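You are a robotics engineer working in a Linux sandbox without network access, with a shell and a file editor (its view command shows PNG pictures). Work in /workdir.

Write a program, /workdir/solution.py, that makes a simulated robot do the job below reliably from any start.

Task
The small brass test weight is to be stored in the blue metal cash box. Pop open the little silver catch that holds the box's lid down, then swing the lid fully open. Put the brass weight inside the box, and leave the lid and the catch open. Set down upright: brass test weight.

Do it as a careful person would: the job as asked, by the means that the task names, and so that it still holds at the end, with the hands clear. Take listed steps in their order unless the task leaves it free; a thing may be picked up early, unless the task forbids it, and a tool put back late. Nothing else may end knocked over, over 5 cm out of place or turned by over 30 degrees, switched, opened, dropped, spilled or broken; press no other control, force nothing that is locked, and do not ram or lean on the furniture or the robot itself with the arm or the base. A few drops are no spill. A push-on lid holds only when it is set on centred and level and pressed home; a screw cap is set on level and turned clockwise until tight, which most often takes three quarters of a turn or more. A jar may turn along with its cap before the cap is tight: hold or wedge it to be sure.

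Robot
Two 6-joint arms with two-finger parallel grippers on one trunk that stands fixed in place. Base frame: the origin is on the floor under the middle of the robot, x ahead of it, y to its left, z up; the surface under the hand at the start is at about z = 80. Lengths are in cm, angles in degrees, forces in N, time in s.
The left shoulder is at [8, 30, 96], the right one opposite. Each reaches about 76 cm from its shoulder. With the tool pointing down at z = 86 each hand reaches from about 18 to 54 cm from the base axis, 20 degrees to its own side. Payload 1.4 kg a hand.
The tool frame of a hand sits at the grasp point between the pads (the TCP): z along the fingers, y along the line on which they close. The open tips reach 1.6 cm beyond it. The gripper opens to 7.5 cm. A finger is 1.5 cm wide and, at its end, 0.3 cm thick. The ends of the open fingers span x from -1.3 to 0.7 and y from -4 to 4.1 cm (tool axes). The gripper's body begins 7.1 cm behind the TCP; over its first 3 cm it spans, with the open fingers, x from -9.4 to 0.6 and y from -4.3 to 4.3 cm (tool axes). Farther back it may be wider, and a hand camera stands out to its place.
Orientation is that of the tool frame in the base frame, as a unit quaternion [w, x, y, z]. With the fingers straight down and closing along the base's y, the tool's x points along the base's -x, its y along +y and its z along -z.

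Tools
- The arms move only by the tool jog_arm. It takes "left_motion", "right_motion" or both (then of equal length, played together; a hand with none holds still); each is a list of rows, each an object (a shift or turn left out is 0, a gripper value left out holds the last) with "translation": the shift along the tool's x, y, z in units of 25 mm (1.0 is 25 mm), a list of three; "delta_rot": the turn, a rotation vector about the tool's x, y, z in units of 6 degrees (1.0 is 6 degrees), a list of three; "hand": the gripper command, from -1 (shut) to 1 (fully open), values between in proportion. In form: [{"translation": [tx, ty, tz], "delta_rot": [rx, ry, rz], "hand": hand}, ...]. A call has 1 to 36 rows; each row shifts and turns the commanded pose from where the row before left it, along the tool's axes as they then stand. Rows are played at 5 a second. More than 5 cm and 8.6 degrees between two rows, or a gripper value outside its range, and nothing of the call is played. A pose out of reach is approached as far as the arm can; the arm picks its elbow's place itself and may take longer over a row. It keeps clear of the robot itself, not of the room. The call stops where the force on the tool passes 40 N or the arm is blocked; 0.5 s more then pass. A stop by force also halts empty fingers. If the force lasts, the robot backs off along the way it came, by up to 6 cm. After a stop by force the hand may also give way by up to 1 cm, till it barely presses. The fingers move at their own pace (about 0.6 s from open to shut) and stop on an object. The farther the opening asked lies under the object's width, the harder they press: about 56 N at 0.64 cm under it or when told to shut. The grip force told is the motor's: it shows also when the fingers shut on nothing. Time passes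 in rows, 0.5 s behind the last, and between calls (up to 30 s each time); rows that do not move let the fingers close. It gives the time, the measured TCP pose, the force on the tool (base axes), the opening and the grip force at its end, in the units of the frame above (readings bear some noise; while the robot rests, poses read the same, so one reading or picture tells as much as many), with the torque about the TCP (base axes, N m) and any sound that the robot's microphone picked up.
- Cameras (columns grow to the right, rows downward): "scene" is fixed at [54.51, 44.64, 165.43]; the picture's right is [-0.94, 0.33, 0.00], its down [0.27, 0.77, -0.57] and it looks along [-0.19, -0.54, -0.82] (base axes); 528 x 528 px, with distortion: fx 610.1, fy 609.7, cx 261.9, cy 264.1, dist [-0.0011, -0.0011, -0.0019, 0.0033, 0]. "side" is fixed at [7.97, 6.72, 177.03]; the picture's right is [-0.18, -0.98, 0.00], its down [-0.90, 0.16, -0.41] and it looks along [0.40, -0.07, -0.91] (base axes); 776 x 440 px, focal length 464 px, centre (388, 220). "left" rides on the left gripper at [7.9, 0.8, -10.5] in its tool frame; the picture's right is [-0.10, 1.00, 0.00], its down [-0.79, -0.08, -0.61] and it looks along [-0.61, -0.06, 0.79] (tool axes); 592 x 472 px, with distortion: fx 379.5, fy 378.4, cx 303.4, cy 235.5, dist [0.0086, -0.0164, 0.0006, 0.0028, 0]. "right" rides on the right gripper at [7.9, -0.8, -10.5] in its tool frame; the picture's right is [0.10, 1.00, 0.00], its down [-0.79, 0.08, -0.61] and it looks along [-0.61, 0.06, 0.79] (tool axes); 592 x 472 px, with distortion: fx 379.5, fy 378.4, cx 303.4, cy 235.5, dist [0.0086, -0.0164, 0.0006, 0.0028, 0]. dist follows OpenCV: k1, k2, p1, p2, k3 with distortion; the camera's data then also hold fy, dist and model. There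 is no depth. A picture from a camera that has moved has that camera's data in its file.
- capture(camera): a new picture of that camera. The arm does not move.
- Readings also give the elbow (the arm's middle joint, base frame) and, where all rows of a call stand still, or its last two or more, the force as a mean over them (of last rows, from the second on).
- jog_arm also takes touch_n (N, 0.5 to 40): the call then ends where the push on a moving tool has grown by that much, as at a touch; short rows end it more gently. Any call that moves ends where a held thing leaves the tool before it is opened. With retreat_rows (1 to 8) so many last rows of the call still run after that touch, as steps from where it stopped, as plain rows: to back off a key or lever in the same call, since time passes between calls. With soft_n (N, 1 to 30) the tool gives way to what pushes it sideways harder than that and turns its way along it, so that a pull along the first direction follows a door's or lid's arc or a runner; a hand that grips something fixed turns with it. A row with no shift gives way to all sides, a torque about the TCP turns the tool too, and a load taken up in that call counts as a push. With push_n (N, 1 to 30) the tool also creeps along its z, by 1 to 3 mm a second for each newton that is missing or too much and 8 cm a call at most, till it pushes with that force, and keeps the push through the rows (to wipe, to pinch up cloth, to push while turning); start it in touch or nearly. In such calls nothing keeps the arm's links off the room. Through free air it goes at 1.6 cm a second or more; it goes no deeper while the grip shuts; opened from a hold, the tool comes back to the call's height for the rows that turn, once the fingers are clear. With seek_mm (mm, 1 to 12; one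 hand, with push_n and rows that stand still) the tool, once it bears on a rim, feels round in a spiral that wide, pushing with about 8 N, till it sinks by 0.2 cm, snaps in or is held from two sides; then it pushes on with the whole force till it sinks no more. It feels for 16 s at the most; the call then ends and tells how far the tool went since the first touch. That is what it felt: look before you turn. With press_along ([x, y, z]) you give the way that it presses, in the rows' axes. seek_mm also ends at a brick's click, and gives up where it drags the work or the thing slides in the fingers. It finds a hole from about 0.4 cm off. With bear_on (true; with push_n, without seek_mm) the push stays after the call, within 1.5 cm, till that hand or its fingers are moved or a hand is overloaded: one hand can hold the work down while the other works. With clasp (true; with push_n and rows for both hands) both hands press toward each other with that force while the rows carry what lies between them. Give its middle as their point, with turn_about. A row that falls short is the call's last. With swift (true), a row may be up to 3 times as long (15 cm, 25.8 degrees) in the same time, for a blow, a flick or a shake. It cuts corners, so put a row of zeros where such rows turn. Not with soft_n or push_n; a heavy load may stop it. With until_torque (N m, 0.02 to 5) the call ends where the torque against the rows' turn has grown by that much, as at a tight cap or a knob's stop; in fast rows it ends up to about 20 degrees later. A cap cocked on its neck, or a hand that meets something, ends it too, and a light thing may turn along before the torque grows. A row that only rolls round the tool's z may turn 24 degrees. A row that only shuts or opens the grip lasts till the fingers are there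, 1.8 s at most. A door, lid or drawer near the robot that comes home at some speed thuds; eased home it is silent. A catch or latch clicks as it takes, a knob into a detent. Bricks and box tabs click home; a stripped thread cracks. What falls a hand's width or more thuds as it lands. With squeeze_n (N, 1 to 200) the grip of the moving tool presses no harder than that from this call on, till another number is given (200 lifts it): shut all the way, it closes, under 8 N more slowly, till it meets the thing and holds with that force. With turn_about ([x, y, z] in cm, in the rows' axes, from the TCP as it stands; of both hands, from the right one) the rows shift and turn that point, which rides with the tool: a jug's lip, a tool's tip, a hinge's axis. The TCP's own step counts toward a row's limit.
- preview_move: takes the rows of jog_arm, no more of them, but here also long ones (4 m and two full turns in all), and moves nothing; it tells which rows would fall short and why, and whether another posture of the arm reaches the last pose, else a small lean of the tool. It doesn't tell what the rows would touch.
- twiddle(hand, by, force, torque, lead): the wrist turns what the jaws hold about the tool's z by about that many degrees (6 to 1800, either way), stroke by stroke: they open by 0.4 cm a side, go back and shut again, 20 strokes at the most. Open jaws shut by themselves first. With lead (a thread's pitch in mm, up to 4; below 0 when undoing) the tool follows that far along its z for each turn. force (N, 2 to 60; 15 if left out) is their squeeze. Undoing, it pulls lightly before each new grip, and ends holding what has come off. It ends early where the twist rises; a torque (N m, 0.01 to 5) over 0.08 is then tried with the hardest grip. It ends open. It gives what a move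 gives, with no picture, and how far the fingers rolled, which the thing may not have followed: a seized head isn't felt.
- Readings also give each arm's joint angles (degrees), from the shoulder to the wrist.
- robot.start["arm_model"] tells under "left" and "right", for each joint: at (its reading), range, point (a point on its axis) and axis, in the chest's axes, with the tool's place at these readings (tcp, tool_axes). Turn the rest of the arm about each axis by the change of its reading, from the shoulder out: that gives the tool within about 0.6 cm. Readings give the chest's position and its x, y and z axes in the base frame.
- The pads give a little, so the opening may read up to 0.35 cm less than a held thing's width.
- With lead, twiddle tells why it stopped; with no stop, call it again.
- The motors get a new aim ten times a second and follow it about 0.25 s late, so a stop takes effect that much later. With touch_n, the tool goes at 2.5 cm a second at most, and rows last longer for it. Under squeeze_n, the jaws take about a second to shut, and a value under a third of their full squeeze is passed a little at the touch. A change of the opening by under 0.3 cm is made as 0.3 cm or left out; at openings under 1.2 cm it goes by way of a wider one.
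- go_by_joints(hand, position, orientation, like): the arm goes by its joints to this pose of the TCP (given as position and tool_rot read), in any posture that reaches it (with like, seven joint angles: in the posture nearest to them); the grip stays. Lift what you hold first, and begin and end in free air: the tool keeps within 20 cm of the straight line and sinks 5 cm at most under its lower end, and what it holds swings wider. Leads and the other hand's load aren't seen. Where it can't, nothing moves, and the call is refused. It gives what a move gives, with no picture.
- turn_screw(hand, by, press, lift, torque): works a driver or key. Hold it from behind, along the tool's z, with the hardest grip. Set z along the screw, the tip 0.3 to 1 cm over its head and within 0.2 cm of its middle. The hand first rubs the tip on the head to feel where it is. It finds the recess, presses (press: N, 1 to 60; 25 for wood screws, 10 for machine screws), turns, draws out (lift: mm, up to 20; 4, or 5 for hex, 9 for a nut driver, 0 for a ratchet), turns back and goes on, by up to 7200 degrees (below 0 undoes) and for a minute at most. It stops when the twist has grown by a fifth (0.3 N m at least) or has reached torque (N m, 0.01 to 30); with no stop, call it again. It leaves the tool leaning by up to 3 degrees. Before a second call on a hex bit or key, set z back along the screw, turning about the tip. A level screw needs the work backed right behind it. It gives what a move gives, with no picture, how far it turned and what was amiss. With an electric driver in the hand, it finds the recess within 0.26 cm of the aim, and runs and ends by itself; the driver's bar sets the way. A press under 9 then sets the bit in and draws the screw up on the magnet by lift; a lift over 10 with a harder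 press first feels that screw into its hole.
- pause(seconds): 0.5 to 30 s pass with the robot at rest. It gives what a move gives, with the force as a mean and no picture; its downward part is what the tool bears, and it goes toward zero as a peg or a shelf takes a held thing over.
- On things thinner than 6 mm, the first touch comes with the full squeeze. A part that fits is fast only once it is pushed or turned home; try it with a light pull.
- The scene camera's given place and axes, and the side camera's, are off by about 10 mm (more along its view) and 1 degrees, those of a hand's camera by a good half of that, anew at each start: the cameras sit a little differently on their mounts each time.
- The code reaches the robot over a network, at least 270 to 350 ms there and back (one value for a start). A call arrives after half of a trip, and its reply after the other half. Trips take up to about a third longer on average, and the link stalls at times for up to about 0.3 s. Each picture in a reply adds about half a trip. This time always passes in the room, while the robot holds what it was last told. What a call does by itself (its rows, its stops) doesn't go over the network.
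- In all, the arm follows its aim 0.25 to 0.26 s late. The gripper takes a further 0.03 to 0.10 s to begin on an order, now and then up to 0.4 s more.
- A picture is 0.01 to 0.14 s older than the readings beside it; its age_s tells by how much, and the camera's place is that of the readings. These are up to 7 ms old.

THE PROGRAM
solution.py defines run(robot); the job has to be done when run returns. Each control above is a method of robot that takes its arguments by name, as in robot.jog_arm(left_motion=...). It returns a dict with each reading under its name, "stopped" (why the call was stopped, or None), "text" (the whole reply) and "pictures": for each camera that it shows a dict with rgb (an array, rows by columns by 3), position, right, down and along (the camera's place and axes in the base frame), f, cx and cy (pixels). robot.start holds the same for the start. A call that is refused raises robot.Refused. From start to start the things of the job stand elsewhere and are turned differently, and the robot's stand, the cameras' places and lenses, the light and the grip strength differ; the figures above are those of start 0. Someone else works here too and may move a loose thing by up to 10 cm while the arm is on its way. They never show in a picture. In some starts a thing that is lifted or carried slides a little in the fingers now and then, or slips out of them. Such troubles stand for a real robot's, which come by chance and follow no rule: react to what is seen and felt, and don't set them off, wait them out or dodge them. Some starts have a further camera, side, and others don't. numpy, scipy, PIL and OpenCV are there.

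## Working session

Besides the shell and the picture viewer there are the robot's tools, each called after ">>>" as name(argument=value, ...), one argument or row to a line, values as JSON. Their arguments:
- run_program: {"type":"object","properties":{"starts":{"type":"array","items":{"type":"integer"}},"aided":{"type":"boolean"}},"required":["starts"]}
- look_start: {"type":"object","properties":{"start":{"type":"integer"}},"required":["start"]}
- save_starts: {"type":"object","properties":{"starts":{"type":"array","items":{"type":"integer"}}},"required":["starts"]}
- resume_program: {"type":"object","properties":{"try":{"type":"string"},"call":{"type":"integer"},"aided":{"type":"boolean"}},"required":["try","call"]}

Start 0 reads:
time: 0.0
left_position: [39.74, 29.98, 88.46]
left_tool_rot: [0.002, 0.003, 1.0, -0.002]
left_wrist_force: [-0.5, -0.8, -0.4]
left_wrist_torque: [0.01, -0.04, 0.03]
left_width: 7.49
left_grip_force: 0.1
left_joint angles: [0.0, 26.7, 0.0, 93.4, 59.7, 89.8, -0.3]
left_elbow: [19.9, 30.01, 119.59]
right_position: [39.67, -29.73, 88.42]
right_tool_rot: [-0.001, -0.005, 1.0, 0.004]
right_wrist_force: [-0.2, 0.3, 0.1]
right_wrist_torque: [0.0, -0.02, 0.01]
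right_width: 7.49
right_grip_force: 0.1
right_joint angles: [0.3, 26.8, 0.0, 93.4, 59.9, 89.6, -0.2]
right_elbow: [19.91, -29.88, 119.6]
chest position: [-0.0, -0.02, 96.01]
chest axes: [[1.0, 0.0, 0.0], [0.0, 1.0, 0.0], [0.0, 0.0, 1.0]]
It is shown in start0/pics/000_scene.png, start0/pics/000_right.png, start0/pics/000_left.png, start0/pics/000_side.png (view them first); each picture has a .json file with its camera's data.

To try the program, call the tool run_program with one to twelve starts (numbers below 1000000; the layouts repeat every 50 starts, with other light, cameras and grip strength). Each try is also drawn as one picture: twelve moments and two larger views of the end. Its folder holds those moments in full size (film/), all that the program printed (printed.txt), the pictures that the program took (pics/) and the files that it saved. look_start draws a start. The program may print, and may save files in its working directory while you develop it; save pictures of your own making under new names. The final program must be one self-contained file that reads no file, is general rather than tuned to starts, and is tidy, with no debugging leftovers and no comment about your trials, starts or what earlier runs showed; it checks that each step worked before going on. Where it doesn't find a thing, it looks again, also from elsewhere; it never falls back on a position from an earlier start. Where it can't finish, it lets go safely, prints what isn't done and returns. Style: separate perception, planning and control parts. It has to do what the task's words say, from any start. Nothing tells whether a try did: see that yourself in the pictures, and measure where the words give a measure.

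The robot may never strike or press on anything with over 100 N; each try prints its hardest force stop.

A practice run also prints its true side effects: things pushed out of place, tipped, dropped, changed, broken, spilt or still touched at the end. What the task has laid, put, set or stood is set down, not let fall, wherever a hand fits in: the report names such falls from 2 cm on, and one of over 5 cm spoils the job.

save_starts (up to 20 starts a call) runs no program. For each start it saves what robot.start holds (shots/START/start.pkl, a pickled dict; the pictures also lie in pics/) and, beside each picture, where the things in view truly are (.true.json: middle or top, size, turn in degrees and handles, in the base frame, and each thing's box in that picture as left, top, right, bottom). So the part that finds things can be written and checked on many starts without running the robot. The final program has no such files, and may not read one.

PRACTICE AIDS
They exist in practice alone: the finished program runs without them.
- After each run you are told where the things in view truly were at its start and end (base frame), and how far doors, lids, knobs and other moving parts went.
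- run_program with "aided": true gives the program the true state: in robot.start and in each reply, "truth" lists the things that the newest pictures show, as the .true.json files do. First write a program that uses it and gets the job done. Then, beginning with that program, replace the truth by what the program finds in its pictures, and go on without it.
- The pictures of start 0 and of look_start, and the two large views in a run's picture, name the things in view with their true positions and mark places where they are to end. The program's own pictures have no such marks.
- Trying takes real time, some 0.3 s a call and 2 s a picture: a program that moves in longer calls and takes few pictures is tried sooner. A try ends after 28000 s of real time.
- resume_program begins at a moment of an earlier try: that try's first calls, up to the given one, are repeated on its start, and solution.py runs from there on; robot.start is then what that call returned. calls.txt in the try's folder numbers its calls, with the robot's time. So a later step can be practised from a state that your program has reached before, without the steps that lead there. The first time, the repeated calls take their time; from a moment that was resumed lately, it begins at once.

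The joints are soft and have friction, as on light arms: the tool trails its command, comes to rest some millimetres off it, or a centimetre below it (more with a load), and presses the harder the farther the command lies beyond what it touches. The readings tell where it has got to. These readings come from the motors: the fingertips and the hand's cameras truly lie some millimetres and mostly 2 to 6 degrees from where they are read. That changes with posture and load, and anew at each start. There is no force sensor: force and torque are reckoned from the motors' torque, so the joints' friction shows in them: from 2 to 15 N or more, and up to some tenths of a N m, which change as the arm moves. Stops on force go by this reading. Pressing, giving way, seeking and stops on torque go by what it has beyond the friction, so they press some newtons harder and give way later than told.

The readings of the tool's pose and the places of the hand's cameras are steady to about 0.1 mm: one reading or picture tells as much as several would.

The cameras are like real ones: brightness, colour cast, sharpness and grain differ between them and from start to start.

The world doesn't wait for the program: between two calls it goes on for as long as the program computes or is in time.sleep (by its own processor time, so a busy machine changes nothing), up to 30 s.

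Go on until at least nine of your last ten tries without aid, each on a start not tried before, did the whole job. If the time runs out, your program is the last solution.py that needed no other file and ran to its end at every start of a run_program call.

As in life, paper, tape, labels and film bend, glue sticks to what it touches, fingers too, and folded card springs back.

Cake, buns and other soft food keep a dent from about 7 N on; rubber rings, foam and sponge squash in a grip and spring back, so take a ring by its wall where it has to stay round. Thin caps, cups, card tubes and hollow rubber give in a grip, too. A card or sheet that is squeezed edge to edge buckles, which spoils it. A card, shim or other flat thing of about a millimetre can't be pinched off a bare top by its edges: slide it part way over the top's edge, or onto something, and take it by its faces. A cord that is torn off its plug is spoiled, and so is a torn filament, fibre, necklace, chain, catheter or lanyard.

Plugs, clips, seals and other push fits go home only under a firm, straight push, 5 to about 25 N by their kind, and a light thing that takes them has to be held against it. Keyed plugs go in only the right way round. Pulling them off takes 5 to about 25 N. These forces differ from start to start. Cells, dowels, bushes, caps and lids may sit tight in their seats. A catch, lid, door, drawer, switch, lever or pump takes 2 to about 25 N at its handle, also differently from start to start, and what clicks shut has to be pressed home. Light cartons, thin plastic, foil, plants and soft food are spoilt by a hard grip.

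```bash
cd /workdir; ls -laR . | head -50; cat start0/pics/*.json; nproc; free -g; python3 -c "import numpy, scipy, cv2, PIL, sys; print(sys.version, numpy.__version__, scipy.__version__, cv2.__version__)"
```

```text
.:
total 16
drwxr-xr-x  4 agent agent 4096 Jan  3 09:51 .
drwxr-xr-x 22 root  root  4096 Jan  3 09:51 ..
drwxr-xr-x  2 agent agent 4096 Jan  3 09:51 pics
drwxr-xr-x  3 agent agent 4096 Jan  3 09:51 start0

./pics:
total 8
drwxr-xr-x 2 agent agent 4096 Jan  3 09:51 .
drwxr-xr-x 4 agent agent 4096 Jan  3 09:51 ..

./start0:
total 12
drwxr-xr-x 3 agent agent 4096 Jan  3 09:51 .
drwxr-xr-x 4 agent agent 4096 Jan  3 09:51 ..
drwxr-xr-x 2 agent agent 4096 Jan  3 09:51 pics

./start0/pics:
total 1552
drwxr-xr-x 2 agent agent   4096 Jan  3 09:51 .
drwxr-xr-x 3 agent agent   4096 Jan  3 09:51 ..
-rw-r--r-- 1 agent agent    274 Jan  1  1970 000_left.json
-rw-r--r-- 1 agent agent 305358 Jan  1  1970 000_left.png
-rw-r--r-- 1 agent agent    271 Jan  1  1970 000_right.json
-rw-r--r-- 1 agent agent 278671 Jan  1  1970 000_right.png
-rw-r--r-- 1 agent agent    275 Jan  1  1970 000_scene.json
-rw-r--r-- 1 agent agent 412047 Jan  1  1970 000_scene.png
-rw-r--r-- 1 agent agent    195 Jan  1  1970 000_side.json
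-rw-r--r-- 1 agent agent 559116 Jan  1  1970 000_side.png
{"position": [31.76, 30.74, 98.98], "right": [0.1023, 0.9948, -0.0032], "down": [0.785, -0.0787, 0.6146], "along": [0.6111, -0.0654, -0.7888], "f": 379.5, "cx": 303.4, "cy": 235.5, "fy": 378.4, "dist": [0.0086, -0.0164, 0.0006, 0.0028, 0], "model": "radial", "age_s": 0.047}{"position": [31.81, -30.69, 98.93], "right": [-0.1068, 0.9942, 0.0058], "down": [0.7871, 0.081, 0.6114], "along": [0.6075, 0.07, -0.7912], "f": 379.5, "cx": 303.4, "cy": 235.5, "fy": 378.4, "dist": [0.0086, -0.0164, 0.0006, 0.0028, 0], "model": "radial", "age_s": 0.015}{"position": [54.51, 44.64, 165.43], "right": [-0.9442, 0.3295, 0.0], "down": [0.2697, 0.773, -0.5742], "along": [-0.1892, -0.5422, -0.8187], "f": 610.1, "cx": 261.9, "cy": 264.1, "fy": 609.7, "dist": [-0.0011, -0.0011, -0.0019, 0.0033, 0], "model": "radial", "age_s": 0.099}{"position": [7.97, 6.72, 177.03], "right": [-0.1803, -0.9836, 0.0], "down": [-0.8987, 0.1647, -0.4065], "along": [0.3999, -0.0733, -0.9136], "f": 464.4, "cx": 388.0, "cy": 220.0, "age_s": 0.058}2
               total        used        free      shared  buff/cache   available
Mem:               3           0           3           0           0           3
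Swap:              0           0           0
3.13.15 (main, Aug  5 2026, 12:25:43) [GCC 15.3.0] 2.3.5 1.16.1 4.12.0
```

View /workdir/start0/pics/000_scene.png

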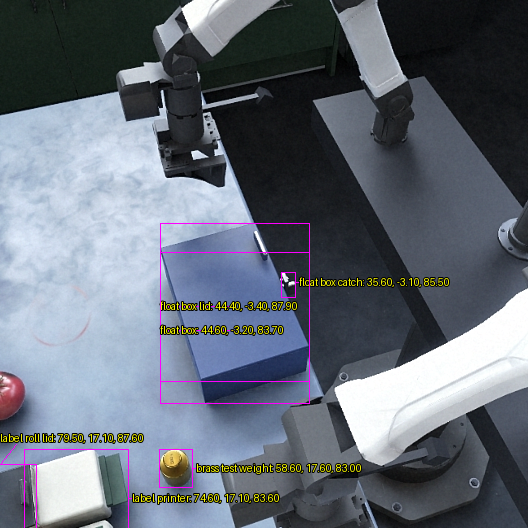

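View /workdir/start0/pics/000_right.png

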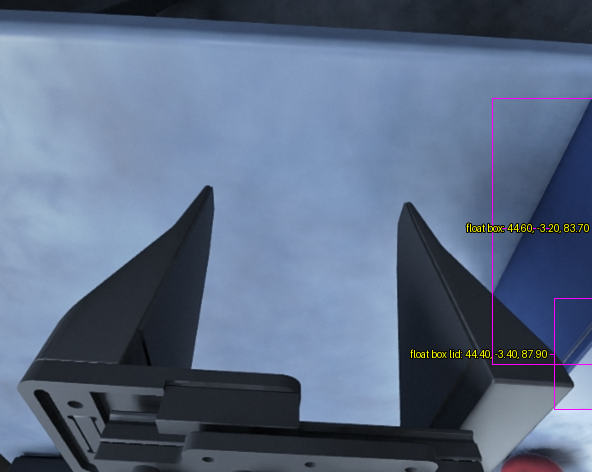

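View /workdir/start0/pics/000_left.png

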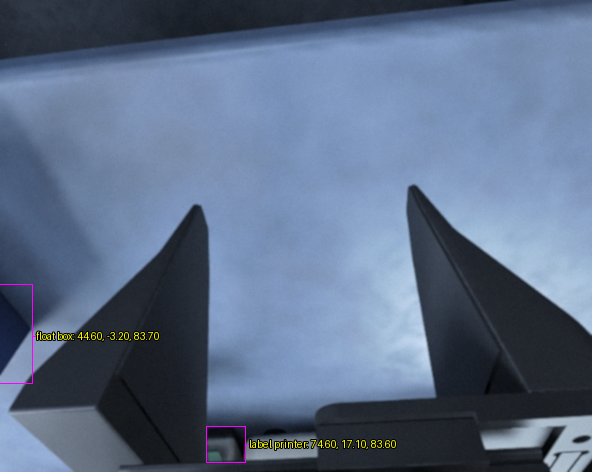

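View /workdir/start0/pics/000_side.png

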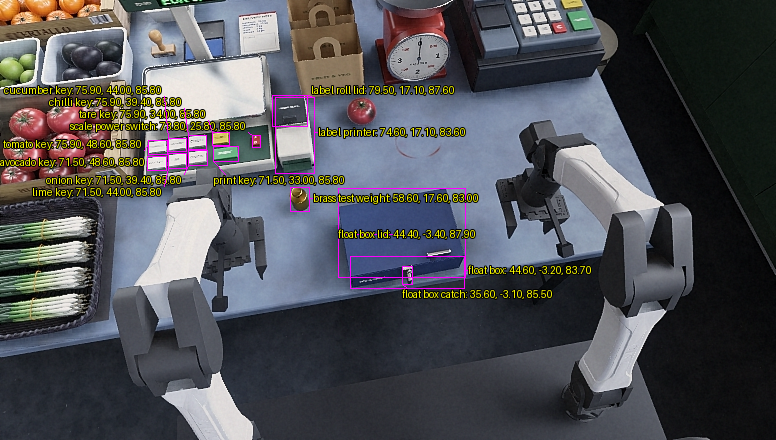

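>>> save_starts(
  starts=[0,1,2,3,4,5,6,7,8,9,10,11,12,13,14,15,16,17,18,19],
)

```text
shots/0: start.pkl, pics/000_scene.true.json, pics/000_right.true.json, pics/000_left.true.json, pics/000_side.true.json
shots/1: start.pkl, pics/000_scene.true.json, pics/000_right.true.json, pics/000_left.true.json, pics/000_side.true.json
shots/2: start.pkl, pics/000_scene.true.json, pics/000_right.true.json, pics/000_left.true.json, pics/000_side.true.json
shots/3: start.pkl, pics/000_scene.true.json, pics/000_right.true.json, pics/000_left.true.json, pics/000_side.true.json
shots/4: start.pkl, pics/000_scene.true.json, pics/000_right.true.json, pics/000_left.true.json, pics/000_side.true.json
shots/5: start.pkl, pics/000_scene.true.json, pics/000_right.true.json, pics/000_left.true.json, pics/000_side.true.json
shots/6: start.pkl, pics/000_scene.true.json, pics/000_right.true.json, pics/000_left.true.json, pics/000_side.true.json
shots/7: start.pkl, pics/000_scene.true.json, pics/000_right.true.json, pics/000_left.true.json, pics/000_side.true.json
shots/8: start.pkl, pics/000_scene.true.json, pics/000_right.true.json, pics/000_left.true.json, pics/000_side.true.json
shots/9: start.pkl, pics/000_scene.true.json, pics/000_right.true.json, pics/000_left.true.json, pics/000_side.true.json
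shots/10: start.pkl, pics/000_scene.true.json, pics/000_right.true.json, pics/000_left.true.json, pics/000_side.true.json
shots/11: start.pkl, pics/000_scene.true.json, pics/000_right.true.json, pics/000_left.true.json, pics/000_side.true.json
shots/12: start.pkl, pics/000_scene.true.json, pics/000_right.true.json, pics/000_left.true.json, pics/000_side.true.json
shots/13: start.pkl, pics/000_scene.true.json, pics/000_right.true.json, pics/000_left.true.json, pics/000_side.true.json
shots/14: start.pkl, pics/000_scene.true.json, pics/000_right.true.json, pics/000_left.true.json, pics/000_side.true.json
shots/15: start.pkl, pics/000_scene.true.json, pics/000_right.true.json, pics/000_left.true.json, pics/000_side.true.json
shots/16: start.pkl, pics/000_scene.true.json, pics/000_right.true.json, pics/000_left.true.json, pics/000_side.true.json
shots/17: start.pkl, pics/000_scene.true.json, pics/000_right.true.json, pics/000_left.true.json, pics/000_side.true.json
shots/18: start.pkl, pics/000_scene.true.json, pics/000_right.true.json, pics/000_left.true.json, pics/000_side.true.json
shots/19: start.pkl, pics/000_scene.true.json, pics/000_right.true.json, pics/000_left.true.json, pics/000_side.true.json
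```

```bash
cd /workdir; ls -la shots/0 shots/0/pics; cat shots/0/pics/000_scene.true.json; echo; python3 -c "
import pickle
d=pickle.load(open('shots/0/start.pkl','rb'))
for k,v in d.items():
    if k=='pictures':
        for c,p in v.items():
            print(c,{a:(b if a!='rgb' else b.shape) for a,b in p.items()})
    else: print(k,repr(v))
"
```

```text
shots/0:
total 3472
drwxr-xr-x  3 agent agent    4096 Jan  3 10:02 .
drwxr-xr-x 22 agent agent    4096 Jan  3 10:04 ..
drwxr-xr-x  2 agent agent    4096 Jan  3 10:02 pics
-rw-r--r--  1 agent agent 3542581 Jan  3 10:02 start.pkl

shots/0/pics:
total 1608
drwxr-xr-x 2 agent agent   4096 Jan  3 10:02 .
drwxr-xr-x 3 agent agent   4096 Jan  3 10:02 ..
-rw-r--r-- 1 agent agent    274 Jan  1  1970 000_left.json
-rw-r--r-- 1 agent agent 322002 Jan  1  1970 000_left.png
-rw-r--r-- 1 agent agent   2667 Jan  1  1970 000_left.true.json
-rw-r--r-- 1 agent agent    271 Jan  1  1970 000_right.json
-rw-r--r-- 1 agent agent 294892 Jan  1  1970 000_right.png
-rw-r--r-- 1 agent agent   2668 Jan  1  1970 000_right.true.json
-rw-r--r-- 1 agent agent    275 Jan  1  1970 000_scene.json
-rw-r--r-- 1 agent agent 422285 Jan  1  1970 000_scene.png
-rw-r--r-- 1 agent agent   2782 Jan  1  1970 000_scene.true.json
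-rw-r--r-- 1 agent agent    195 Jan  1  1970 000_side.json
-rw-r--r-- 1 agent agent 557829 Jan  1  1970 000_side.png
-rw-r--r-- 1 agent agent   3044 Jan  1  1970 000_side.true.json
{"time_s": 0.0, "things": [{"name": "float box catch", "centre": [35.6, -3.1, 85.5], "handles": [[34.8, -3.4, 84.8]], "moves": "turns", "axis": [-1.0, -0.02, 0.0], "pivot": [36.1, -3.4, 84.8], "now": 0.0, "shut_open": [0.0, 80.0], "box": [281, 272, 295, 297]}, {"name": "float box lid", "centre": [44.4, -3.4, 87.9], "handles": [[37.7, -9.8, 89.3]], "moves": "turns", "axis": [-0.02, 1.0, 0.0], "pivot": [52.6, -3.0, 87.8], "now": -0.0, "shut_open": [0.0, 105.0], "box": [160, 223, 309, 381]}, {"name": "brass test weight", "centre": [58.6, 17.6, 83.0], "size": [3.9, 3.9, 6.1], "yaw": -93.0, "tilt": 0, "foot_top_z": [80.0, 86.1], "box": [159, 449, 192, 487]}, {"name": "float box", "centre": [44.6, -3.2, 83.7], "size": [24.0, 16.0, 7.5], "yaw": -89.0, "tilt": 0, "foot_top_z": [80.0, 87.5], "box": [160, 252, 309, 403]}, {"name": "print key", "centre": [71.5, 33.0, 85.8], "handles": [[71.5, 33.0, 86.2]], "moves": "slides", "axis": [0.0, 0.0, -1.0], "now": -0.0, "shut_open": [0.0, 0.4]}, {"name": "onion key", "centre": [71.5, 39.4, 85.8], "handles": [[71.5, 39.4, 86.2]], "moves": "slides", "axis": [0.0, 0.0, -1.0], "now": -0.0, "shut_open": [0.0, 0.4]}, {"name": "scale power switch", "centre": [73.8, 25.8, 85.8], "handles": [[74.8, 25.8, 86.0]], "moves": "turns", "axis": [0.0, -1.0, 0.0], "pivot": [73.8, 25.8, 85.6], "now": -9.0, "shut_open": [9.0, -9.0]}, {"name": "lime key", "centre": [71.5, 44.0, 85.8], "handles": [[71.5, 44.0, 86.2]], "moves": "slides", "axis": [0.0, 0.0, -1.0], "now": -0.0, "shut_open": [0.0, 0.4]}, {"name": "tare key", "centre": [75.9, 34.0, 85.8], "handles": [[75.9, 34.0, 86.2]],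 "moves": "slides", "axis": [0.0, 0.0, -1.0], "now": -0.0, "shut_open": [0.0, 0.4]}, {"name": "avocado key", "centre": [71.5, 48.6, 85.8], "handles": [[71.5, 48.6, 86.2]], "moves": "slides", "axis": [0.0, 0.0, -1.0], "now": -0.0, "shut_open": [0.0, 0.4]}, {"name": "label printer", "centre": [74.6, 17.1, 83.6], "size": [7.8, 18.4, 7.2], "yaw": -90.0, "tilt": 0, "foot_top_z": [80.0, 87.2], "box": [24, 449, 128, 530]}, {"name": "chilli key", "centre": [75.9, 39.4, 85.8], "handles": [[75.9, 39.4, 86.2]], "moves": "slides", "axis": [0.0, 0.0, -1.0], "now": -0.0, "shut_open": [0.0, 0.4]}, {"name": "cucumber key", "centre": [75.9, 44.0, 85.8], "handles": [[75.9, 44.0, 86.2]], "moves": "slides", "axis": [0.0, 0.0, -1.0], "now": -0.0, "shut_open": [0.0, 0.4]}, {"name": "tomato key", "centre": [75.9, 48.6, 85.8], "handles": [[75.9, 48.6, 86.2]], "moves": "slides", "axis": [0.0, 0.0, -1.0], "now": -0.0, "shut_open": [0.0, 0.4]}, {"name": "label roll lid", "centre": [79.5, 17.1, 87.6], "handles": [[76.7, 17.1, 88.7]], "moves": "turns", "axis": [0.0, 1.0, 0.0], "pivot": [83.8, 17.1, 87.5], "now": -0.0, "shut_open": [0.0, 105.0], "box": [-3, 464, 36, 529]}]}
stopped None
text 'time: 0.0\nleft_position: [39.74, 29.98, 88.46]\nleft_tool_rot: [0.002, 0.003, 1.0, -0.002]\nleft_wrist_force: [-0.5, -0.8, -0.4]\nleft_wrist_torque: [0.01, -0.04, 0.03]\nleft_width: 7.49\nleft_grip_force: 0.1\nleft_joint angles: [0.0, 26.7, 0.0, 93.4, 59.7, 89.8, -0.3]\nleft_elbow: [19.9, 30.01, 119.59]\nright_position: [39.67, -29.73, 88.42]\nright_tool_rot: [-0.001, -0.005, 1.0, 0.004]\nright_wrist_force: [-0.2, 0.3, 0.1]\nright_wrist_torque: [0.0, -0.02, 0.01]\nright_width: 7.49\nright_grip_force: 0.1\nright_joint angles: [0.3, 26.8, 0.0, 93.4, 59.9, 89.6, -0.2]\nright_elbow: [19.91, -29.88, 119.6]\nchest position: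 [-0.0, -0.02, 96.01]\nchest axes: [[1.0, 0.0, 0.0], [0.0, 1.0, 0.0], [0.0, 0.0, 1.0]]'
time 0.0
left_position [39.74, 29.98, 88.46]
left_tool_rot [0.002, 0.003, 1.0, -0.002]
left_wrist_force [-0.5, -0.8, -0.4]
left_wrist_torque [0.01, -0.04, 0.03]
left_width 7.49
left_grip_force 0.1
left_joint angles [0.0, 26.7, 0.0, 93.4, 59.7, 89.8, -0.3]
left_elbow [19.9, 30.01, 119.59]
right_position [39.67, -29.73, 88.42]
right_tool_rot [-0.001, -0.005, 1.0, 0.004]
right_wrist_force [-0.2, 0.3, 0.1]
right_wrist_torque [0.0, -0.02, 0.01]
right_width 7.49
right_grip_force 0.1
right_joint angles [0.3, 26.8, 0.0, 93.4, 59.9, 89.6, -0.2]
right_elbow [19.91, -29.88, 119.6]
chest position [-0.0, -0.02, 96.01]
chest axes [[1.0, 0.0, 0.0], [0.0, 1.0, 0.0], [0.0, 0.0, 1.0]]
scene {'position': array([ 54.51,  44.64, 165.43]), 'right': array([-0.9442,  0.3295,  0.    ]), 'down': array([ 0.2697,  0.773 , -0.5742]), 'along': array([-0.1892, -0.5422, -0.8187]), 'f': 610.1, 'cx': 261.9, 'cy': 264.1, 'fy': 609.7, 'dist': array([-0.0011, -0.0011, -0.0019,  0.0033,  0.    ]), 'model': 'radial', 'age_s': 0.099, 'rgb': (528, 528, 3)}
right {'position': array([ 31.81, -30.69,  98.93]), 'right': array([-0.1068,  0.9942,  0.0058]), 'down': array([0.7871, 0.081 , 0.6114]), 'along': array([ 0.6075,  0.07  , -0.7912]), 'f': 379.5, 'cx': 303.4, 'cy': 235.5, 'fy': 378.4, 'dist': array([ 0.0086, -0.0164,  0.0006,  0.0028,  0.    ]), 'model': 'radial', 'age_s': 0.015, 'rgb': (472, 592, 3)}
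left {'position': array([31.76, 30.74, 98.98]), 'right': array([ 0.1023,  0.9948, -0.0032]), 'down': array([ 0.785 , -0.0787,  0.6146]), 'along': array([ 0.6111, -0.0654, -0.7888]), 'f': 379.5, 'cx': 303.4, 'cy': 235.5, 'fy': 378.4, 'dist': array([ 0.0086, -0.0164,  0.0006,  0.0028,  0.    ]), 'model': 'radial', 'age_s': 0.047, 'rgb': (472, 592, 3)}
side {'position': array([  7.97,   6.72, 177.03]), 'right': array([-0.1803, -0.9836,  0.    ]), 'down': array([-0.8987,  0.1647, -0.4065]), 'along': array([ 0.3999, -0.0733, -0.9136]), 'f': 464.4, 'cx': 388.0, 'cy': 220.0, 'age_s': 0.058, 'rgb': (440, 776, 3)}
arm_model {'left': {'at': [-0.03, 26.69, 0.0, 93.39, 59.72, 89.82, -0.29], 'range': [[-148.0, 173.0], [-88.0, 118.0], [0.0, 0.0], [2.0, 175.0], [-88.0, 88.0], [2.0, 178.0], [-118.0, 118.0]], 'point': [[6.0, 30.0, -4.09], [8.0, 30.0, 0.0], [8.0, 30.0, 0.0], [19.86, 30.0, 23.59], [44.07, 30.01, 16.5], [48.04, 30.02, 9.11], [44.1, 30.01, 5.57]], 'axis': [[0.0, 0.0, -1.0], [-0.0005, 1.0, 0.0], [0.0, 0.0, 0.0], [-0.0005, 1.0, 0.0], [-0.0005, 1.0, 0.0], [1.0, 0.0005, 0.0034], [-0.0034, 0.0032, 1.0]], 'slides': [False, False, False, False, False, False, False], 'tcp': [39.75, 29.98, -7.55], 'tool_axes': [[-1.0, 0.0046, -0.0034], [0.0046, 1.0, -0.0032], [0.0034, -0.0032, -1.0]]}, 'right': {'at': [0.33, 26.77, 0.0, 93.4, 59.89, 89.64, -0.23], 'range': [[-148.0, 173.0], [-88.0, 118.0], [0.0, 0.0], [2.0, 175.0], [-88.0, 88.0], [2.0, 178.0], [-118.0, 118.0]], 'point': [[6.0, -30.0, -4.09], [8.0, -29.99, 0.0], [8.0, -29.99, 0.0], [19.89, -29.92, 23.57], [44.09, -29.78, 16.44], [48.03, -29.76, 9.04], [44.07, -29.76, 5.51]], 'axis': [[0.0, 0.0, 1.0], [-0.0057, 1.0, 0.0], [0.0, 0.0, 0.0], [-0.0057, 1.0, 0.0], [-0.0057, 1.0, 0.0], [-1.0, -0.0057, 0.0012], [-0.0013, 0.0062, -1.0]], 'slides':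 [False, False, False, False, False, False, False], 'tcp': [39.66, -29.72, -7.58], 'tool_axes': [[-1.0, -0.0097, 0.0012], [-0.0097, 0.9999, 0.0063], [-0.0013, 0.0062, -1.0]]}}
```

>>> save_starts(
  starts=[20,21,22,23,24,25,26,27,28,29],
)

```text
shots/20: start.pkl, pics/000_scene.true.json, pics/000_right.true.json, pics/000_left.true.json, pics/000_side.true.json
shots/21: start.pkl, pics/000_scene.true.json, pics/000_right.true.json, pics/000_left.true.json, pics/000_side.true.json
shots/22: start.pkl, pics/000_scene.true.json, pics/000_right.true.json, pics/000_left.true.json, pics/000_side.true.json
shots/23: start.pkl, pics/000_scene.true.json, pics/000_right.true.json, pics/000_left.true.json, pics/000_side.true.json
shots/24: start.pkl, pics/000_scene.true.json, pics/000_right.true.json, pics/000_left.true.json, pics/000_side.true.json
shots/25: start.pkl, pics/000_scene.true.json, pics/000_right.true.json, pics/000_left.true.json, pics/000_side.true.json
shots/26: start.pkl, pics/000_scene.true.json, pics/000_right.true.json, pics/000_left.true.json, pics/000_side.true.json
shots/27: start.pkl, pics/000_scene.true.json, pics/000_right.true.json, pics/000_left.true.json, pics/000_side.true.json
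shots/28: start.pkl, pics/000_scene.true.json, pics/000_right.true.json, pics/000_left.true.json, pics/000_side.true.json
shots/29: start.pkl, pics/000_scene.true.json, pics/000_right.true.json, pics/000_left.true.json, pics/000_side.true.json
```

```bash
cd /workdir; cat > tab.py <<'E'
import pickle, json, glob, os
import numpy as np
for s in sorted(int(x) for x in os.listdir('shots')):
    d=pickle.load(open(f'shots/{s}/start.pkl','rb'))
    T={}
    for f in glob.glob(f'shots/{s}/pics/*.true.json'):
        for t in json.load(open(f))['things']: T[t['name']]=t
    b=T['float box'];c=T['float box catch'];l=T['float box lid'];w=T['brass test weight']
    print(s,list(d['pictures']),'L',d['left_position'],'R',d['right_position'])
    print('   box',b['centre'],b['size'],b['yaw'],'w',w['centre'],w['size'],w['foot_top_z'])
    print('   catch',c['centre'],c['handles'],c['axis'],c['pivot'],c['shut_open'],'lid',l['centre'],l['handles'],l['axis'],l['pivot'],l['shut_open'])
    print('   scene',d['pictures']['scene']['position'],d['pictures']['scene']['rgb'].shape, d['pictures']['scene']['f'])
E
python3 tab.py
```

```text
0 ['scene', 'right', 'left', 'side'] L [39.74, 29.98, 88.46] R [39.67, -29.73, 88.42]
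   box [44.6, -3.2, 83.7] [24.0, 16.0, 7.5] -89.0 w [58.6, 17.6, 83.0] [3.9, 3.9, 6.1] [80.0, 86.1]
   catch [35.6, -3.1, 85.5] [[34.8, -3.4, 84.8]] [-1.0, -0.02, 0.0] [36.1, -3.4, 84.8] [0.0, 80.0] lid [44.4, -3.4, 87.9] [[37.7, -9.8, 89.3]] [-0.02, 1.0, 0.0] [52.6, -3.0, 87.8] [0.0, 105.0]
   scene [ 54.51  44.64 165.43] (528, 528, 3) 610.1
1 ['scene', 'right', 'left', 'side'] L [39.81, 30.12, 88.58] R [39.37, -29.73, 88.42]
   box [54.1, -2.7, 83.7] [24.0, 16.0, 7.5] -28.0 w [49.0, 27.2, 83.0] [3.9, 3.9, 6.1] [80.0, 86.1]
   catch [49.6, -10.5, 85.5] [[49.5, -11.3, 84.8]] [-0.47, -0.88, 0.0] [50.1, -10.2, 84.8] [0.0, 80.0] lid [54.2, -3.0, 87.9] [[56.5, -11.9, 89.3]] [-0.88, 0.47, 0.0] [57.9, 4.3, 87.8] [0.0, 105.0]
   scene [ 73.58 -50.06 157.47] (528, 528, 3) 627.7
2 ['scene', 'right', 'left', 'side'] L [39.79, 30.28, 88.59] R [39.81, -30.34, 88.44]
   box [42.1, -10.2, 83.7] [24.0, 16.0, 7.5] -108.0 w [54.4, 11.5, 83.0] [3.9, 3.9, 6.1] [80.0, 86.1]
   catch [33.7, -7.1, 85.5] [[32.8, -7.1, 84.8]] [-0.95, 0.32, 0.0] [34.0, -7.5, 84.8] [0.0, 80.0] lid [41.8, -10.3, 87.9] [[33.4, -14.2, 89.3]] [0.32, 0.95, 0.0] [49.7, -12.7, 87.8] [0.0, 105.0]
   scene [ 15.    48.   168.08] (528, 528, 3) 508.6
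3 ['scene', 'right', 'left', 'side'] L [39.81, 30.04, 88.5] R [39.79, -29.73, 88.41]
   box [46.0, -3.6, 83.7] [24.0, 16.0, 7.5] -84.0 w [55.2, 31.6, 83.0] [3.9, 3.9, 6.1] [80.0, 86.1]
   catch [37.0, -4.3, 85.5] [[36.3, -4.6, 84.8]] [-0.99, -0.1, 0.0] [37.5, -4.5, 84.8] [0.0, 80.0] lid [45.8, -3.8, 87.9] [[39.7, -10.8, 89.3]] [-0.1, 0.99, 0.0] [54.0, -2.8, 87.8] [0.0, 105.0]
   scene [ 98.68 -72.11 171.76] (528, 528, 3) 705.5
4 ['scene', 'right', 'left', 'side'] L [39.74, 30.14, 88.49] R [39.79, -30.36, 88.43]
   box [63.4, 2.5, 83.7] [24.0, 16.0, 7.5] 11.0 w [54.6, 33.2, 83.0] [3.9, 3.9, 6.1] [80.0, 86.1]
   catch [64.8, -6.4, 85.5] [[65.3, -7.1, 84.8]] [0.19, -0.98, 0.0] [65.0, -5.8, 84.8] [0.0, 80.0] lid [63.6, 2.3, 87.9] [[71.1, -3.1, 89.3]] [-0.98, -0.19, 0.0] [61.9, 10.4, 87.8] [0.0, 105.0]
   scene [ 26.54 -52.81 156.91] (528, 528, 3) 470.8
5 ['scene', 'right', 'left', 'side'] L [39.77, 29.97, 88.56] R [39.77, -29.69, 88.42]
   box [61.2, -3.6, 83.7] [24.0, 16.0, 7.5] 161.0 w [65.7, 11.3, 83.0] [3.9, 3.9, 6.1] [80.0, 86.1]
   catch [64.3, 4.8, 85.5] [[64.3, 5.7, 84.8]] [0.32, 0.95, 0.0] [63.9, 4.5, 84.8] [0.0, 80.0] lid [61.1, -3.3, 87.9] [[57.3, 5.1, 89.3]] [0.95, -0.32, 0.0] [58.7, -11.2, 87.8] [0.0, 105.0]
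   scene [103.84  82.94 162.62] (528, 528, 3) 705.5
6 ['scene', 'right', 'left', 'side'] L [39.75, 30.06, 88.51] R [39.65, -30.09, 88.4]
   box [61.5, 0.3, 83.7] [24.0, 16.0, 7.5] -48.0 w [56.3, 22.5, 83.0] [3.9, 3.9, 6.1] [80.0, 86.1]
   catch [54.7, -5.6, 85.5] [[54.3, -6.3, 84.8]] [-0.74, -0.68, 0.0] [55.2, -5.4, 84.8] [0.0, 80.0] lid [61.5, 0.0, 87.9] [[60.7, -9.2, 89.3]] [-0.68, 0.74, 0.0] [67.4, 5.7, 87.8] [0.0, 105.0]
   scene [ 54.24 -46.43 168.51] (528, 528, 3) 641.4
7 ['scene', 'right', 'left', 'side'] L [39.63, 29.98, 88.52] R [39.68, -30.36, 88.4]
   box [52.1, -16.7, 83.7] [24.0, 16.0, 7.5] -37.0 w [42.8, 17.9, 83.0] [3.9, 3.9, 6.1] [80.0, 86.1]
   catch [46.5, -23.7, 85.5] [[46.2, -24.5, 84.8]] [-0.6, -0.8, 0.0] [47.0, -23.5, 84.8] [0.0, 80.0] lid [52.1, -17.0, 87.9] [[53.1, -26.2, 89.3]] [-0.8, 0.6, 0.0] [56.9, -10.3, 87.8] [0.0, 105.0]
   scene [ 95.35 -32.01 165.64] (528, 528, 3) 630.4
8 ['scene', 'right', 'left', 'side'] L [39.83, 30.33, 88.63] R [39.54, -30.25, 88.59]
   box [54.8, -19.9, 83.7] [24.0, 16.0, 7.5] 56.0 w [37.9, 5.9, 83.0] [3.9, 3.9, 6.1] [80.0, 86.1]
   catch [62.1, -25.2, 85.5] [[62.9, -25.4, 84.8]] [0.83, -0.56, 0.0] [61.8, -24.7, 84.8] [0.0, 80.0] lid [55.1, -19.9, 87.9] [[64.2, -18.5, 89.3]] [-0.56, -0.83, 0.0] [48.2, -15.4, 87.8] [0.0, 105.0]
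   scene [107.3  -21.63 164.16] (528, 528, 3) 591.1
9 ['scene', 'right', 'left', 'side'] L [39.77, 30.31, 88.52] R [39.57, -30.31, 88.41]
   box [54.5, -12.7, 83.7] [24.0, 16.0, 7.5] 99.0 w [39.3, 24.2, 83.0] [3.9, 3.9, 6.1] [80.0, 86.1]
   catch [63.4, -11.5, 85.5] [[64.2, -11.2, 84.8]] [0.99, 0.16, 0.0] [62.9, -11.4, 84.8] [0.0, 80.0] lid [54.7, -12.5, 87.9] [[60.4, -5.2, 89.3]] [0.16, -0.99, 0.0] [46.6, -14.0, 87.8] [0.0, 105.0]
   scene [ 78.55 -33.07 171.85] (528, 528, 3) 543.1
10 ['scene', 'right', 'left', 'side'] L [39.71, 30.25, 88.54] R [39.34, -30.33, 88.44]
   box [58.6, -18.1, 83.7] [24.0, 16.0, 7.5] 83.0 w [43.7, 28.1, 83.0] [3.9, 3.9, 6.1] [80.0, 86.1]
   catch [67.5, -19.5, 85.5] [[68.3, -19.3, 84.8]] [0.99, -0.12, 0.0] [67.0, -19.2, 84.8] [0.0, 80.0] lid [58.9, -17.9, 87.9] [[66.3, -12.5, 89.3]] [-0.12, -0.99, 0.0] [50.7, -17.1, 87.8] [0.0, 105.0]
   scene [110.11  19.54 159.55] (528, 528, 3) 599.6
11 ['scene', 'right', 'left', 'side'] L [39.99, 30.32, 88.59] R [39.77, -30.31, 88.42]
   box [58.7, -8.1, 83.7] [24.0, 16.0, 7.5] -157.0 w [59.9, 8.8, 83.0] [3.9, 3.9, 6.1] [80.0, 86.1]
   catch [55.4, 0.3, 85.5] [[54.9, 0.9, 84.8]] [-0.39, 0.92, 0.0] [55.4, -0.3, 84.8] [0.0, 80.0] lid [58.4, -8.0, 87.9] [[50.0, -4.2, 89.3]] [0.92, 0.39, 0.0] [61.8, -15.5, 87.8] [0.0, 105.0]
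   scene [ 21.5   45.58 166.23] (528, 528, 3) 477.5
12 ['scene', 'right', 'left', 'side'] L [39.64, 30.09, 88.93] R [39.73, -29.76, 88.77]
   box [54.6, -6.6, 83.7] [24.0, 16.0, 7.5] 82.0 w [47.3, 18.2, 83.0] [3.9, 3.9, 6.1] [80.0, 86.1]
   catch [63.5, -8.1, 85.5] [[64.3, -7.9, 84.8]] [0.99, -0.13, 0.0] [63.0, -7.7, 84.8] [0.0, 80.0] lid [54.9, -6.4, 87.9] [[62.4, -1.1, 89.3]] [-0.13, -0.99, 0.0] [46.7, -5.5, 87.8] [0.0, 105.0]
   scene [ 40.59 -58.92 158.2 ] (528, 528, 3) 649.9
13 ['scene', 'right', 'left', 'side'] L [39.61, 30.27, 88.82] R [39.84, -30.15, 88.46]
   box [44.9, 4.1, 83.7] [24.0, 16.0, 7.5] 11.0 w [49.5, 38.3, 83.0] [3.9, 3.9, 6.1] [80.0, 86.1]
   catch [46.4, -4.8, 85.5] [[46.8, -5.5, 84.8]] [0.19, -0.98, 0.0] [46.6, -4.2, 84.8] [0.0, 80.0] lid [45.1, 3.9, 87.9] [[52.6, -1.5, 89.3]] [-0.98, -0.19, 0.0] [43.3, 11.9, 87.8] [0.0, 105.0]
   scene [104.99  19.61 153.76] (528, 528, 3) 662.2
14 ['scene', 'right', 'left', 'side'] L [39.77, 29.97, 88.49] R [39.73, -30.12, 88.42]
   box [53.7, -8.0, 83.7] [24.0, 16.0, 7.5] -166.0 w [41.9, 17.9, 83.0] [3.9, 3.9, 6.1] [80.0, 86.1]
   catch [51.8, 0.8, 85.5] [[51.3, 1.5, 84.8]] [-0.24, 0.97, 0.0] [51.6, 0.2, 84.8] [0.0, 80.0] lid [53.4, -7.8, 87.9] [[45.7, -2.8, 89.3]] [0.97, 0.24, 0.0] [55.6, -15.8, 87.8] [0.0, 105.0]
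   scene [ 94.53   6.67 166.02] (528, 528, 3) 598.2
15 ['scene', 'right', 'left', 'side'] L [39.78, 30.13, 88.45] R [39.83, -29.79, 88.36]
   box [51.8, -8.5, 83.7] [24.0, 16.0, 7.5] -62.0 w [52.8, 30.6, 83.0] [3.9, 3.9, 6.1] [80.0, 86.1]
   catch [43.8, -12.6, 85.5] [[43.2, -13.2, 84.8]] [-0.88, -0.48, 0.0] [44.3, -12.6, 84.8] [0.0, 80.0] lid [51.7, -8.8, 87.9] [[48.7, -17.6, 89.3]] [-0.48, 0.88, 0.0] [58.8, -4.7, 87.8] [0.0, 105.0]
   scene [ 88.93 -27.75 165.67] (528, 528, 3) 651.1
16 ['scene', 'right', 'left', 'side'] L [39.35, 30.26, 89.18] R [39.73, -30.26, 88.42]
   box [58.5, -11.1, 83.7] [24.0, 16.0, 7.5] 55.0 w [46.2, 19.0, 83.0] [3.9, 3.9, 6.1] [80.0, 86.1]
   catch [65.7, -16.5, 85.5] [[66.5, -16.7, 84.8]] [0.82, -0.58, 0.0] [65.4, -16.0, 84.8] [0.0, 80.0] lid [58.8, -11.1, 87.9] [[68.0, -9.8, 89.3]] [-0.58, -0.82, 0.0] [52.0, -6.5, 87.8] [0.0, 105.0]
   scene [ 96.39 -54.   146.91] (528, 528, 3) 518.0
17 ['scene', 'right', 'left', 'side'] L [39.67, 29.74, 88.52] R [39.71, -30.28, 88.43]
   box [58.5, -12.7, 83.7] [24.0, 16.0, 7.5] -124.0 w [51.9, 12.2, 83.0] [3.9, 3.9, 6.1] [80.0, 86.1]
   catch [51.2, -7.5, 85.5] [[50.3, -7.3, 84.8]] [-0.83, 0.55, 0.0] [51.4, -8.0, 84.8] [0.0, 80.0] lid [58.2, -12.7, 87.9] [[49.1, -14.2, 89.3]] [0.55, 0.83, 0.0] [65.2, -17.1, 87.8] [0.0, 105.0]
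   scene [ 93.62  31.18 168.38] (528, 528, 3) 705.5
18 ['scene', 'right', 'left', 'side'] L [39.76, 30.1, 88.54] R [39.79, -30.06, 88.45]
   box [46.3, 9.0, 83.7] [24.0, 16.0, 7.5] -168.0 w [46.4, 28.0, 83.0] [3.9, 3.9, 6.1] [80.0, 86.1]
   catch [44.8, 17.9, 85.5] [[44.3, 18.6, 84.8]] [-0.2, 0.98, 0.0] [44.6, 17.3, 84.8] [0.0, 80.0] lid [46.1, 9.2, 87.9] [[38.5, 14.6, 89.3]] [0.98, 0.2, 0.0] [47.9, 1.2, 87.8] [0.0, 105.0]
   scene [102.39  18.59 144.43] (528, 528, 3) 567.1
19 ['scene', 'right', 'left', 'side'] L [39.76, 29.87, 88.41] R [39.69, -30.07, 88.43]
   box [58.0, -9.3, 83.7] [24.0, 16.0, 7.5] 130.0 w [44.0, 22.3, 83.0] [3.9, 3.9, 6.1] [80.0, 86.1]
   catch [65.0, -3.7, 85.5] [[65.5, -2.9, 84.8]] [0.76, 0.65, 0.0] [64.5, -3.8, 84.8] [0.0, 80.0] lid [58.0, -9.0, 87.9] [[59.1, 0.2, 89.3]] [0.65, -0.76, 0.0] [51.9, -14.5, 87.8] [0.0, 105.0]
   scene [108.65 -14.02 158.25] (528, 528, 3) 526.0
20 ['scene', 'right', 'left', 'side'] L [39.57, 29.94, 88.94] R [39.91, -30.31, 88.43]
   box [46.4, -2.0, 83.7] [24.0, 16.0, 7.5] -101.0 w [46.6, 21.4, 83.0] [3.9, 3.9, 6.1] [80.0, 86.1]
   catch [37.6, -0.1, 85.5] [[36.8, -0.2, 84.8]] [-0.98, 0.18, 0.0] [38.0, -0.5, 84.8] [0.0, 80.0] lid [46.1, -2.2, 87.9] [[38.3, -7.1, 89.3]] [0.18, 0.98, 0.0] [54.3, -3.5, 87.8] [0.0, 105.0]
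   scene [ 70.93  41.33 159.14] (528, 528, 3) 597.2
21 ['scene', 'right', 'left', 'side'] L [39.71, 30.23, 88.55] R [39.79, -29.75, 88.41]
   box [56.2, -9.6, 83.7] [24.0, 16.0, 7.5] 152.0 w [50.9, 16.6, 83.0] [3.9, 3.9, 6.1] [80.0, 86.1]
   catch [60.6, -1.7, 85.5] [[60.7, -0.9, 84.8]] [0.46, 0.89, 0.0] [60.1, -2.1, 84.8] [0.0, 80.0] lid [56.1, -9.3, 87.9] [[53.7, -0.4, 89.3]] [0.89, -0.46, 0.0] [52.5, -16.7, 87.8] [0.0, 105.0]
   scene [102.08  12.99 163.59] (528, 528, 3) 605.0
22 ['scene', 'right', 'left', 'side'] L [39.82, 30.11, 88.5] R [39.8, -29.72, 88.41]
   box [64.3, -10.7, 83.7] [24.0, 16.0, 7.5] 155.0 w [48.8, 16.2, 83.0] [3.9, 3.9, 6.1] [80.0, 86.1]
   catch [68.3, -2.6, 85.5] [[68.4, -1.8, 84.8]] [0.41, 0.91, 0.0] [67.8, -3.0, 84.8] [0.0, 80.0] lid [64.2, -10.4, 87.9] [[61.3, -1.6, 89.3]] [0.91, -0.41, 0.0] [61.0, -18.0, 87.8] [0.0, 105.0]
   scene [ 77.67  65.78 149.98] (528, 528, 3) 656.2
23 ['scene', 'right', 'left', 'side'] L [39.69, 30.29, 88.56] R [39.81, -29.96, 88.43]
   box [47.7, -16.5, 83.7] [24.0, 16.0, 7.5] 163.0 w [46.8, 11.3, 83.0] [3.9, 3.9, 6.1] [80.0, 86.1]
   catch [50.6, -8.0, 85.5] [[50.6, -7.1, 84.8]] [0.29, 0.96, 0.0] [50.2, -8.4, 84.8] [0.0, 80.0] lid [47.6, -16.2, 87.9] [[43.5, -7.9, 89.3]] [0.96, -0.29, 0.0] [45.3, -24.1, 87.8] [0.0, 105.0]
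   scene [ 77.1   45.31 165.49] (528, 528, 3) 653.8
24 ['scene', 'right', 'left', 'side'] L [39.68, 30.23, 88.53] R [39.35, -30.04, 88.41]
   box [60.6, -11.5, 83.7] [24.0, 16.0, 7.5] 157.0 w [72.9, 4.8, 83.0] [3.9, 3.9, 6.1] [80.0, 86.1]
   catch [64.3, -3.3, 85.5] [[64.4, -2.5, 84.8]] [0.39, 0.92, 0.0] [63.9, -3.7, 84.8] [0.0, 80.0] lid [60.5, -11.2, 87.9] [[57.3, -2.5, 89.3]] [0.92, -0.39, 0.0] [57.5, -18.9, 87.8] [0.0, 105.0]
   scene [ 23.87  41.99 170.92] (528, 528, 3) 500.4
25 ['scene', 'right', 'left', 'side'] L [39.82, 29.91, 89.67] R [39.78, -30.29, 88.44]
   box [57.5, -16.1, 83.7] [24.0, 16.0, 7.5] 76.0 w [43.6, 22.1, 83.0] [3.9, 3.9, 6.1] [80.0, 86.1]
   catch [66.2, -18.5, 85.5] [[67.0, -18.5, 84.8]] [0.97, -0.24, 0.0] [65.8, -18.1, 84.8] [0.0, 80.0] lid [57.8, -16.0, 87.9] [[65.9, -11.5, 89.3]] [-0.24, -0.97, 0.0] [49.7, -14.2, 87.8] [0.0, 105.0]
   scene [ 71.81 -49.19 169.89] (528, 528, 3) 562.7
26 ['scene', 'right', 'left', 'side'] L [39.78, 30.1, 88.46] R [39.89, -30.0, 88.47]
   box [58.7, -15.4, 83.7] [24.0, 16.0, 7.5] 6.0 w [42.8, 16.7, 83.0] [3.9, 3.9, 6.1] [80.0, 86.1]
   catch [59.4, -24.4, 85.5] [[59.7, -25.1, 84.8]] [0.11, -0.99, 0.0] [59.6, -23.9, 84.8] [0.0, 80.0] lid [58.9, -15.6, 87.9] [[65.9, -21.7, 89.3]] [-0.99, -0.11, 0.0] [57.8, -7.4, 87.8] [0.0, 105.0]
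   scene [103.21 -12.91 166.41] (528, 528, 3) 643.4
27 ['scene', 'right', 'left', 'side'] L [39.78, 29.81, 88.46] R [39.74, -30.14, 88.43]
   box [50.3, -20.1, 83.7] [24.0, 16.0, 7.5] 118.0 w [36.7, 20.3, 83.0] [3.9, 3.9, 6.1] [80.0, 86.1]
   catch [58.4, -16.1, 85.5] [[59.0, -15.5, 84.8]] [0.88, 0.47, 0.0] [57.8, -16.1, 84.8] [0.0, 80.0] lid [50.4, -19.8, 87.9] [[53.4, -11.1, 89.3]] [0.47, -0.88, 0.0] [43.2, -23.8, 87.8] [0.0, 105.0]
   scene [105.67 -37.34 150.15] (528, 528, 3) 531.9
28 ['scene', 'right', 'left', 'side'] L [39.56, 30.3, 88.6] R [39.86, -30.29, 88.43]
   box [43.0, -8.8, 83.7] [24.0, 16.0, 7.5] -76.0 w [40.0, 12.6, 83.0] [3.9, 3.9, 6.1] [80.0, 86.1]
   catch [34.2, -10.7, 85.5] [[33.5, -11.1, 84.8]] [-0.97, -0.24, 0.0] [34.7, -10.8, 84.8] [0.0, 80.0] lid [42.8, -9.1, 87.9] [[37.8, -16.8, 89.3]] [-0.24, 0.97, 0.0] [50.8, -6.9, 87.8] [0.0, 105.0]
   scene [ 75.8   34.93 162.93] (528, 528, 3) 705.5
29 ['scene', 'right', 'left', 'side'] L [39.68, 29.94, 88.56] R [39.81, -30.07, 88.49]
   box [58.3, -12.4, 83.7] [24.0, 16.0, 7.5] 110.0 w [51.1, 10.4, 83.0] [3.9, 3.9, 6.1] [80.0, 86.1]
   catch [66.8, -9.6, 85.5] [[67.5, -9.1, 84.8]] [0.94, 0.34, 0.0] [66.3, -9.5, 84.8] [0.0, 80.0] lid [58.5, -12.1, 87.9] [[62.7, -3.9, 89.3]] [0.34, -0.94, 0.0] [50.8, -15.1, 87.8] [0.0, 105.0]
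   scene [101.67 -26.99 161.89] (528, 528, 3) 523.3
```

>>> save_starts(
  starts=[30,31,32,33,34,35,36,37],
)

```text
shots/30: start.pkl, pics/000_scene.true.json, pics/000_right.true.json, pics/000_left.true.json, pics/000_side.true.json
shots/31: start.pkl, pics/000_scene.true.json, pics/000_right.true.json, pics/000_left.true.json, pics/000_side.true.json
shots/32: start.pkl, pics/000_scene.true.json, pics/000_right.true.json, pics/000_left.true.json, pics/000_side.true.json
shots/33: start.pkl, pics/000_scene.true.json, pics/000_right.true.json, pics/000_left.true.json, pics/000_side.true.json
shots/34: start.pkl, pics/000_scene.true.json, pics/000_right.true.json, pics/000_left.true.json, pics/000_side.true.json
shots/35: start.pkl, pics/000_scene.true.json, pics/000_right.true.json, pics/000_left.true.json, pics/000_side.true.json
shots/36: start.pkl, pics/000_scene.true.json, pics/000_right.true.json, pics/000_left.true.json, pics/000_side.true.json
shots/37: start.pkl, pics/000_scene.true.json, pics/000_right.true.json, pics/000_left.true.json, pics/000_side.true.json
```

```bash
cd /workdir; mkdir -p v; cat > mont.py <<'E'
import cv2, numpy as np, sys
def mont(files, cols, out, scale=1.0, labels=None):
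    ims=[cv2.imread(f) if isinstance(f,str) else f for f in files]
    h=max(i.shape[0] for i in ims); w=max(i.shape[1] for i in ims)
    rows=(len(ims)+cols-1)//cols
    M=np.zeros((rows*h,cols*w,3),np.uint8)
    for k,i in enumerate(ims):
        i=i.copy()
        if labels: cv2.putText(i,str(labels[k]),(5,22),0,0.7,(0,255,255),2)
        M[k//cols*h:k//cols*h+i.shape[0],k%cols*w:k%cols*w+i.shape[1]]=i
    if scale!=1: M=cv2.resize(M,None,fx=scale,fy=scale,interpolation=cv2.INTER_AREA if scale<1 else cv2.INTER_CUBIC)
    cv2.imwrite(out,M)
if __name__=='__main__':
    for a in range(0,30,9):
        ss=[s for s in range(a+1,a+10) if s<30]
        if ss: mont([f'shots/{s}/pics/000_scene.png' for s in ss],3,f'v/scene{a}.png',labels=ss)
    mont([f'shots/{s}/pics/000_side.png' for s in range(1,7)],2,f'v/side0.png',labels=list(range(1,7)))
E
python3 mont.py
```

```text
(no output)
```

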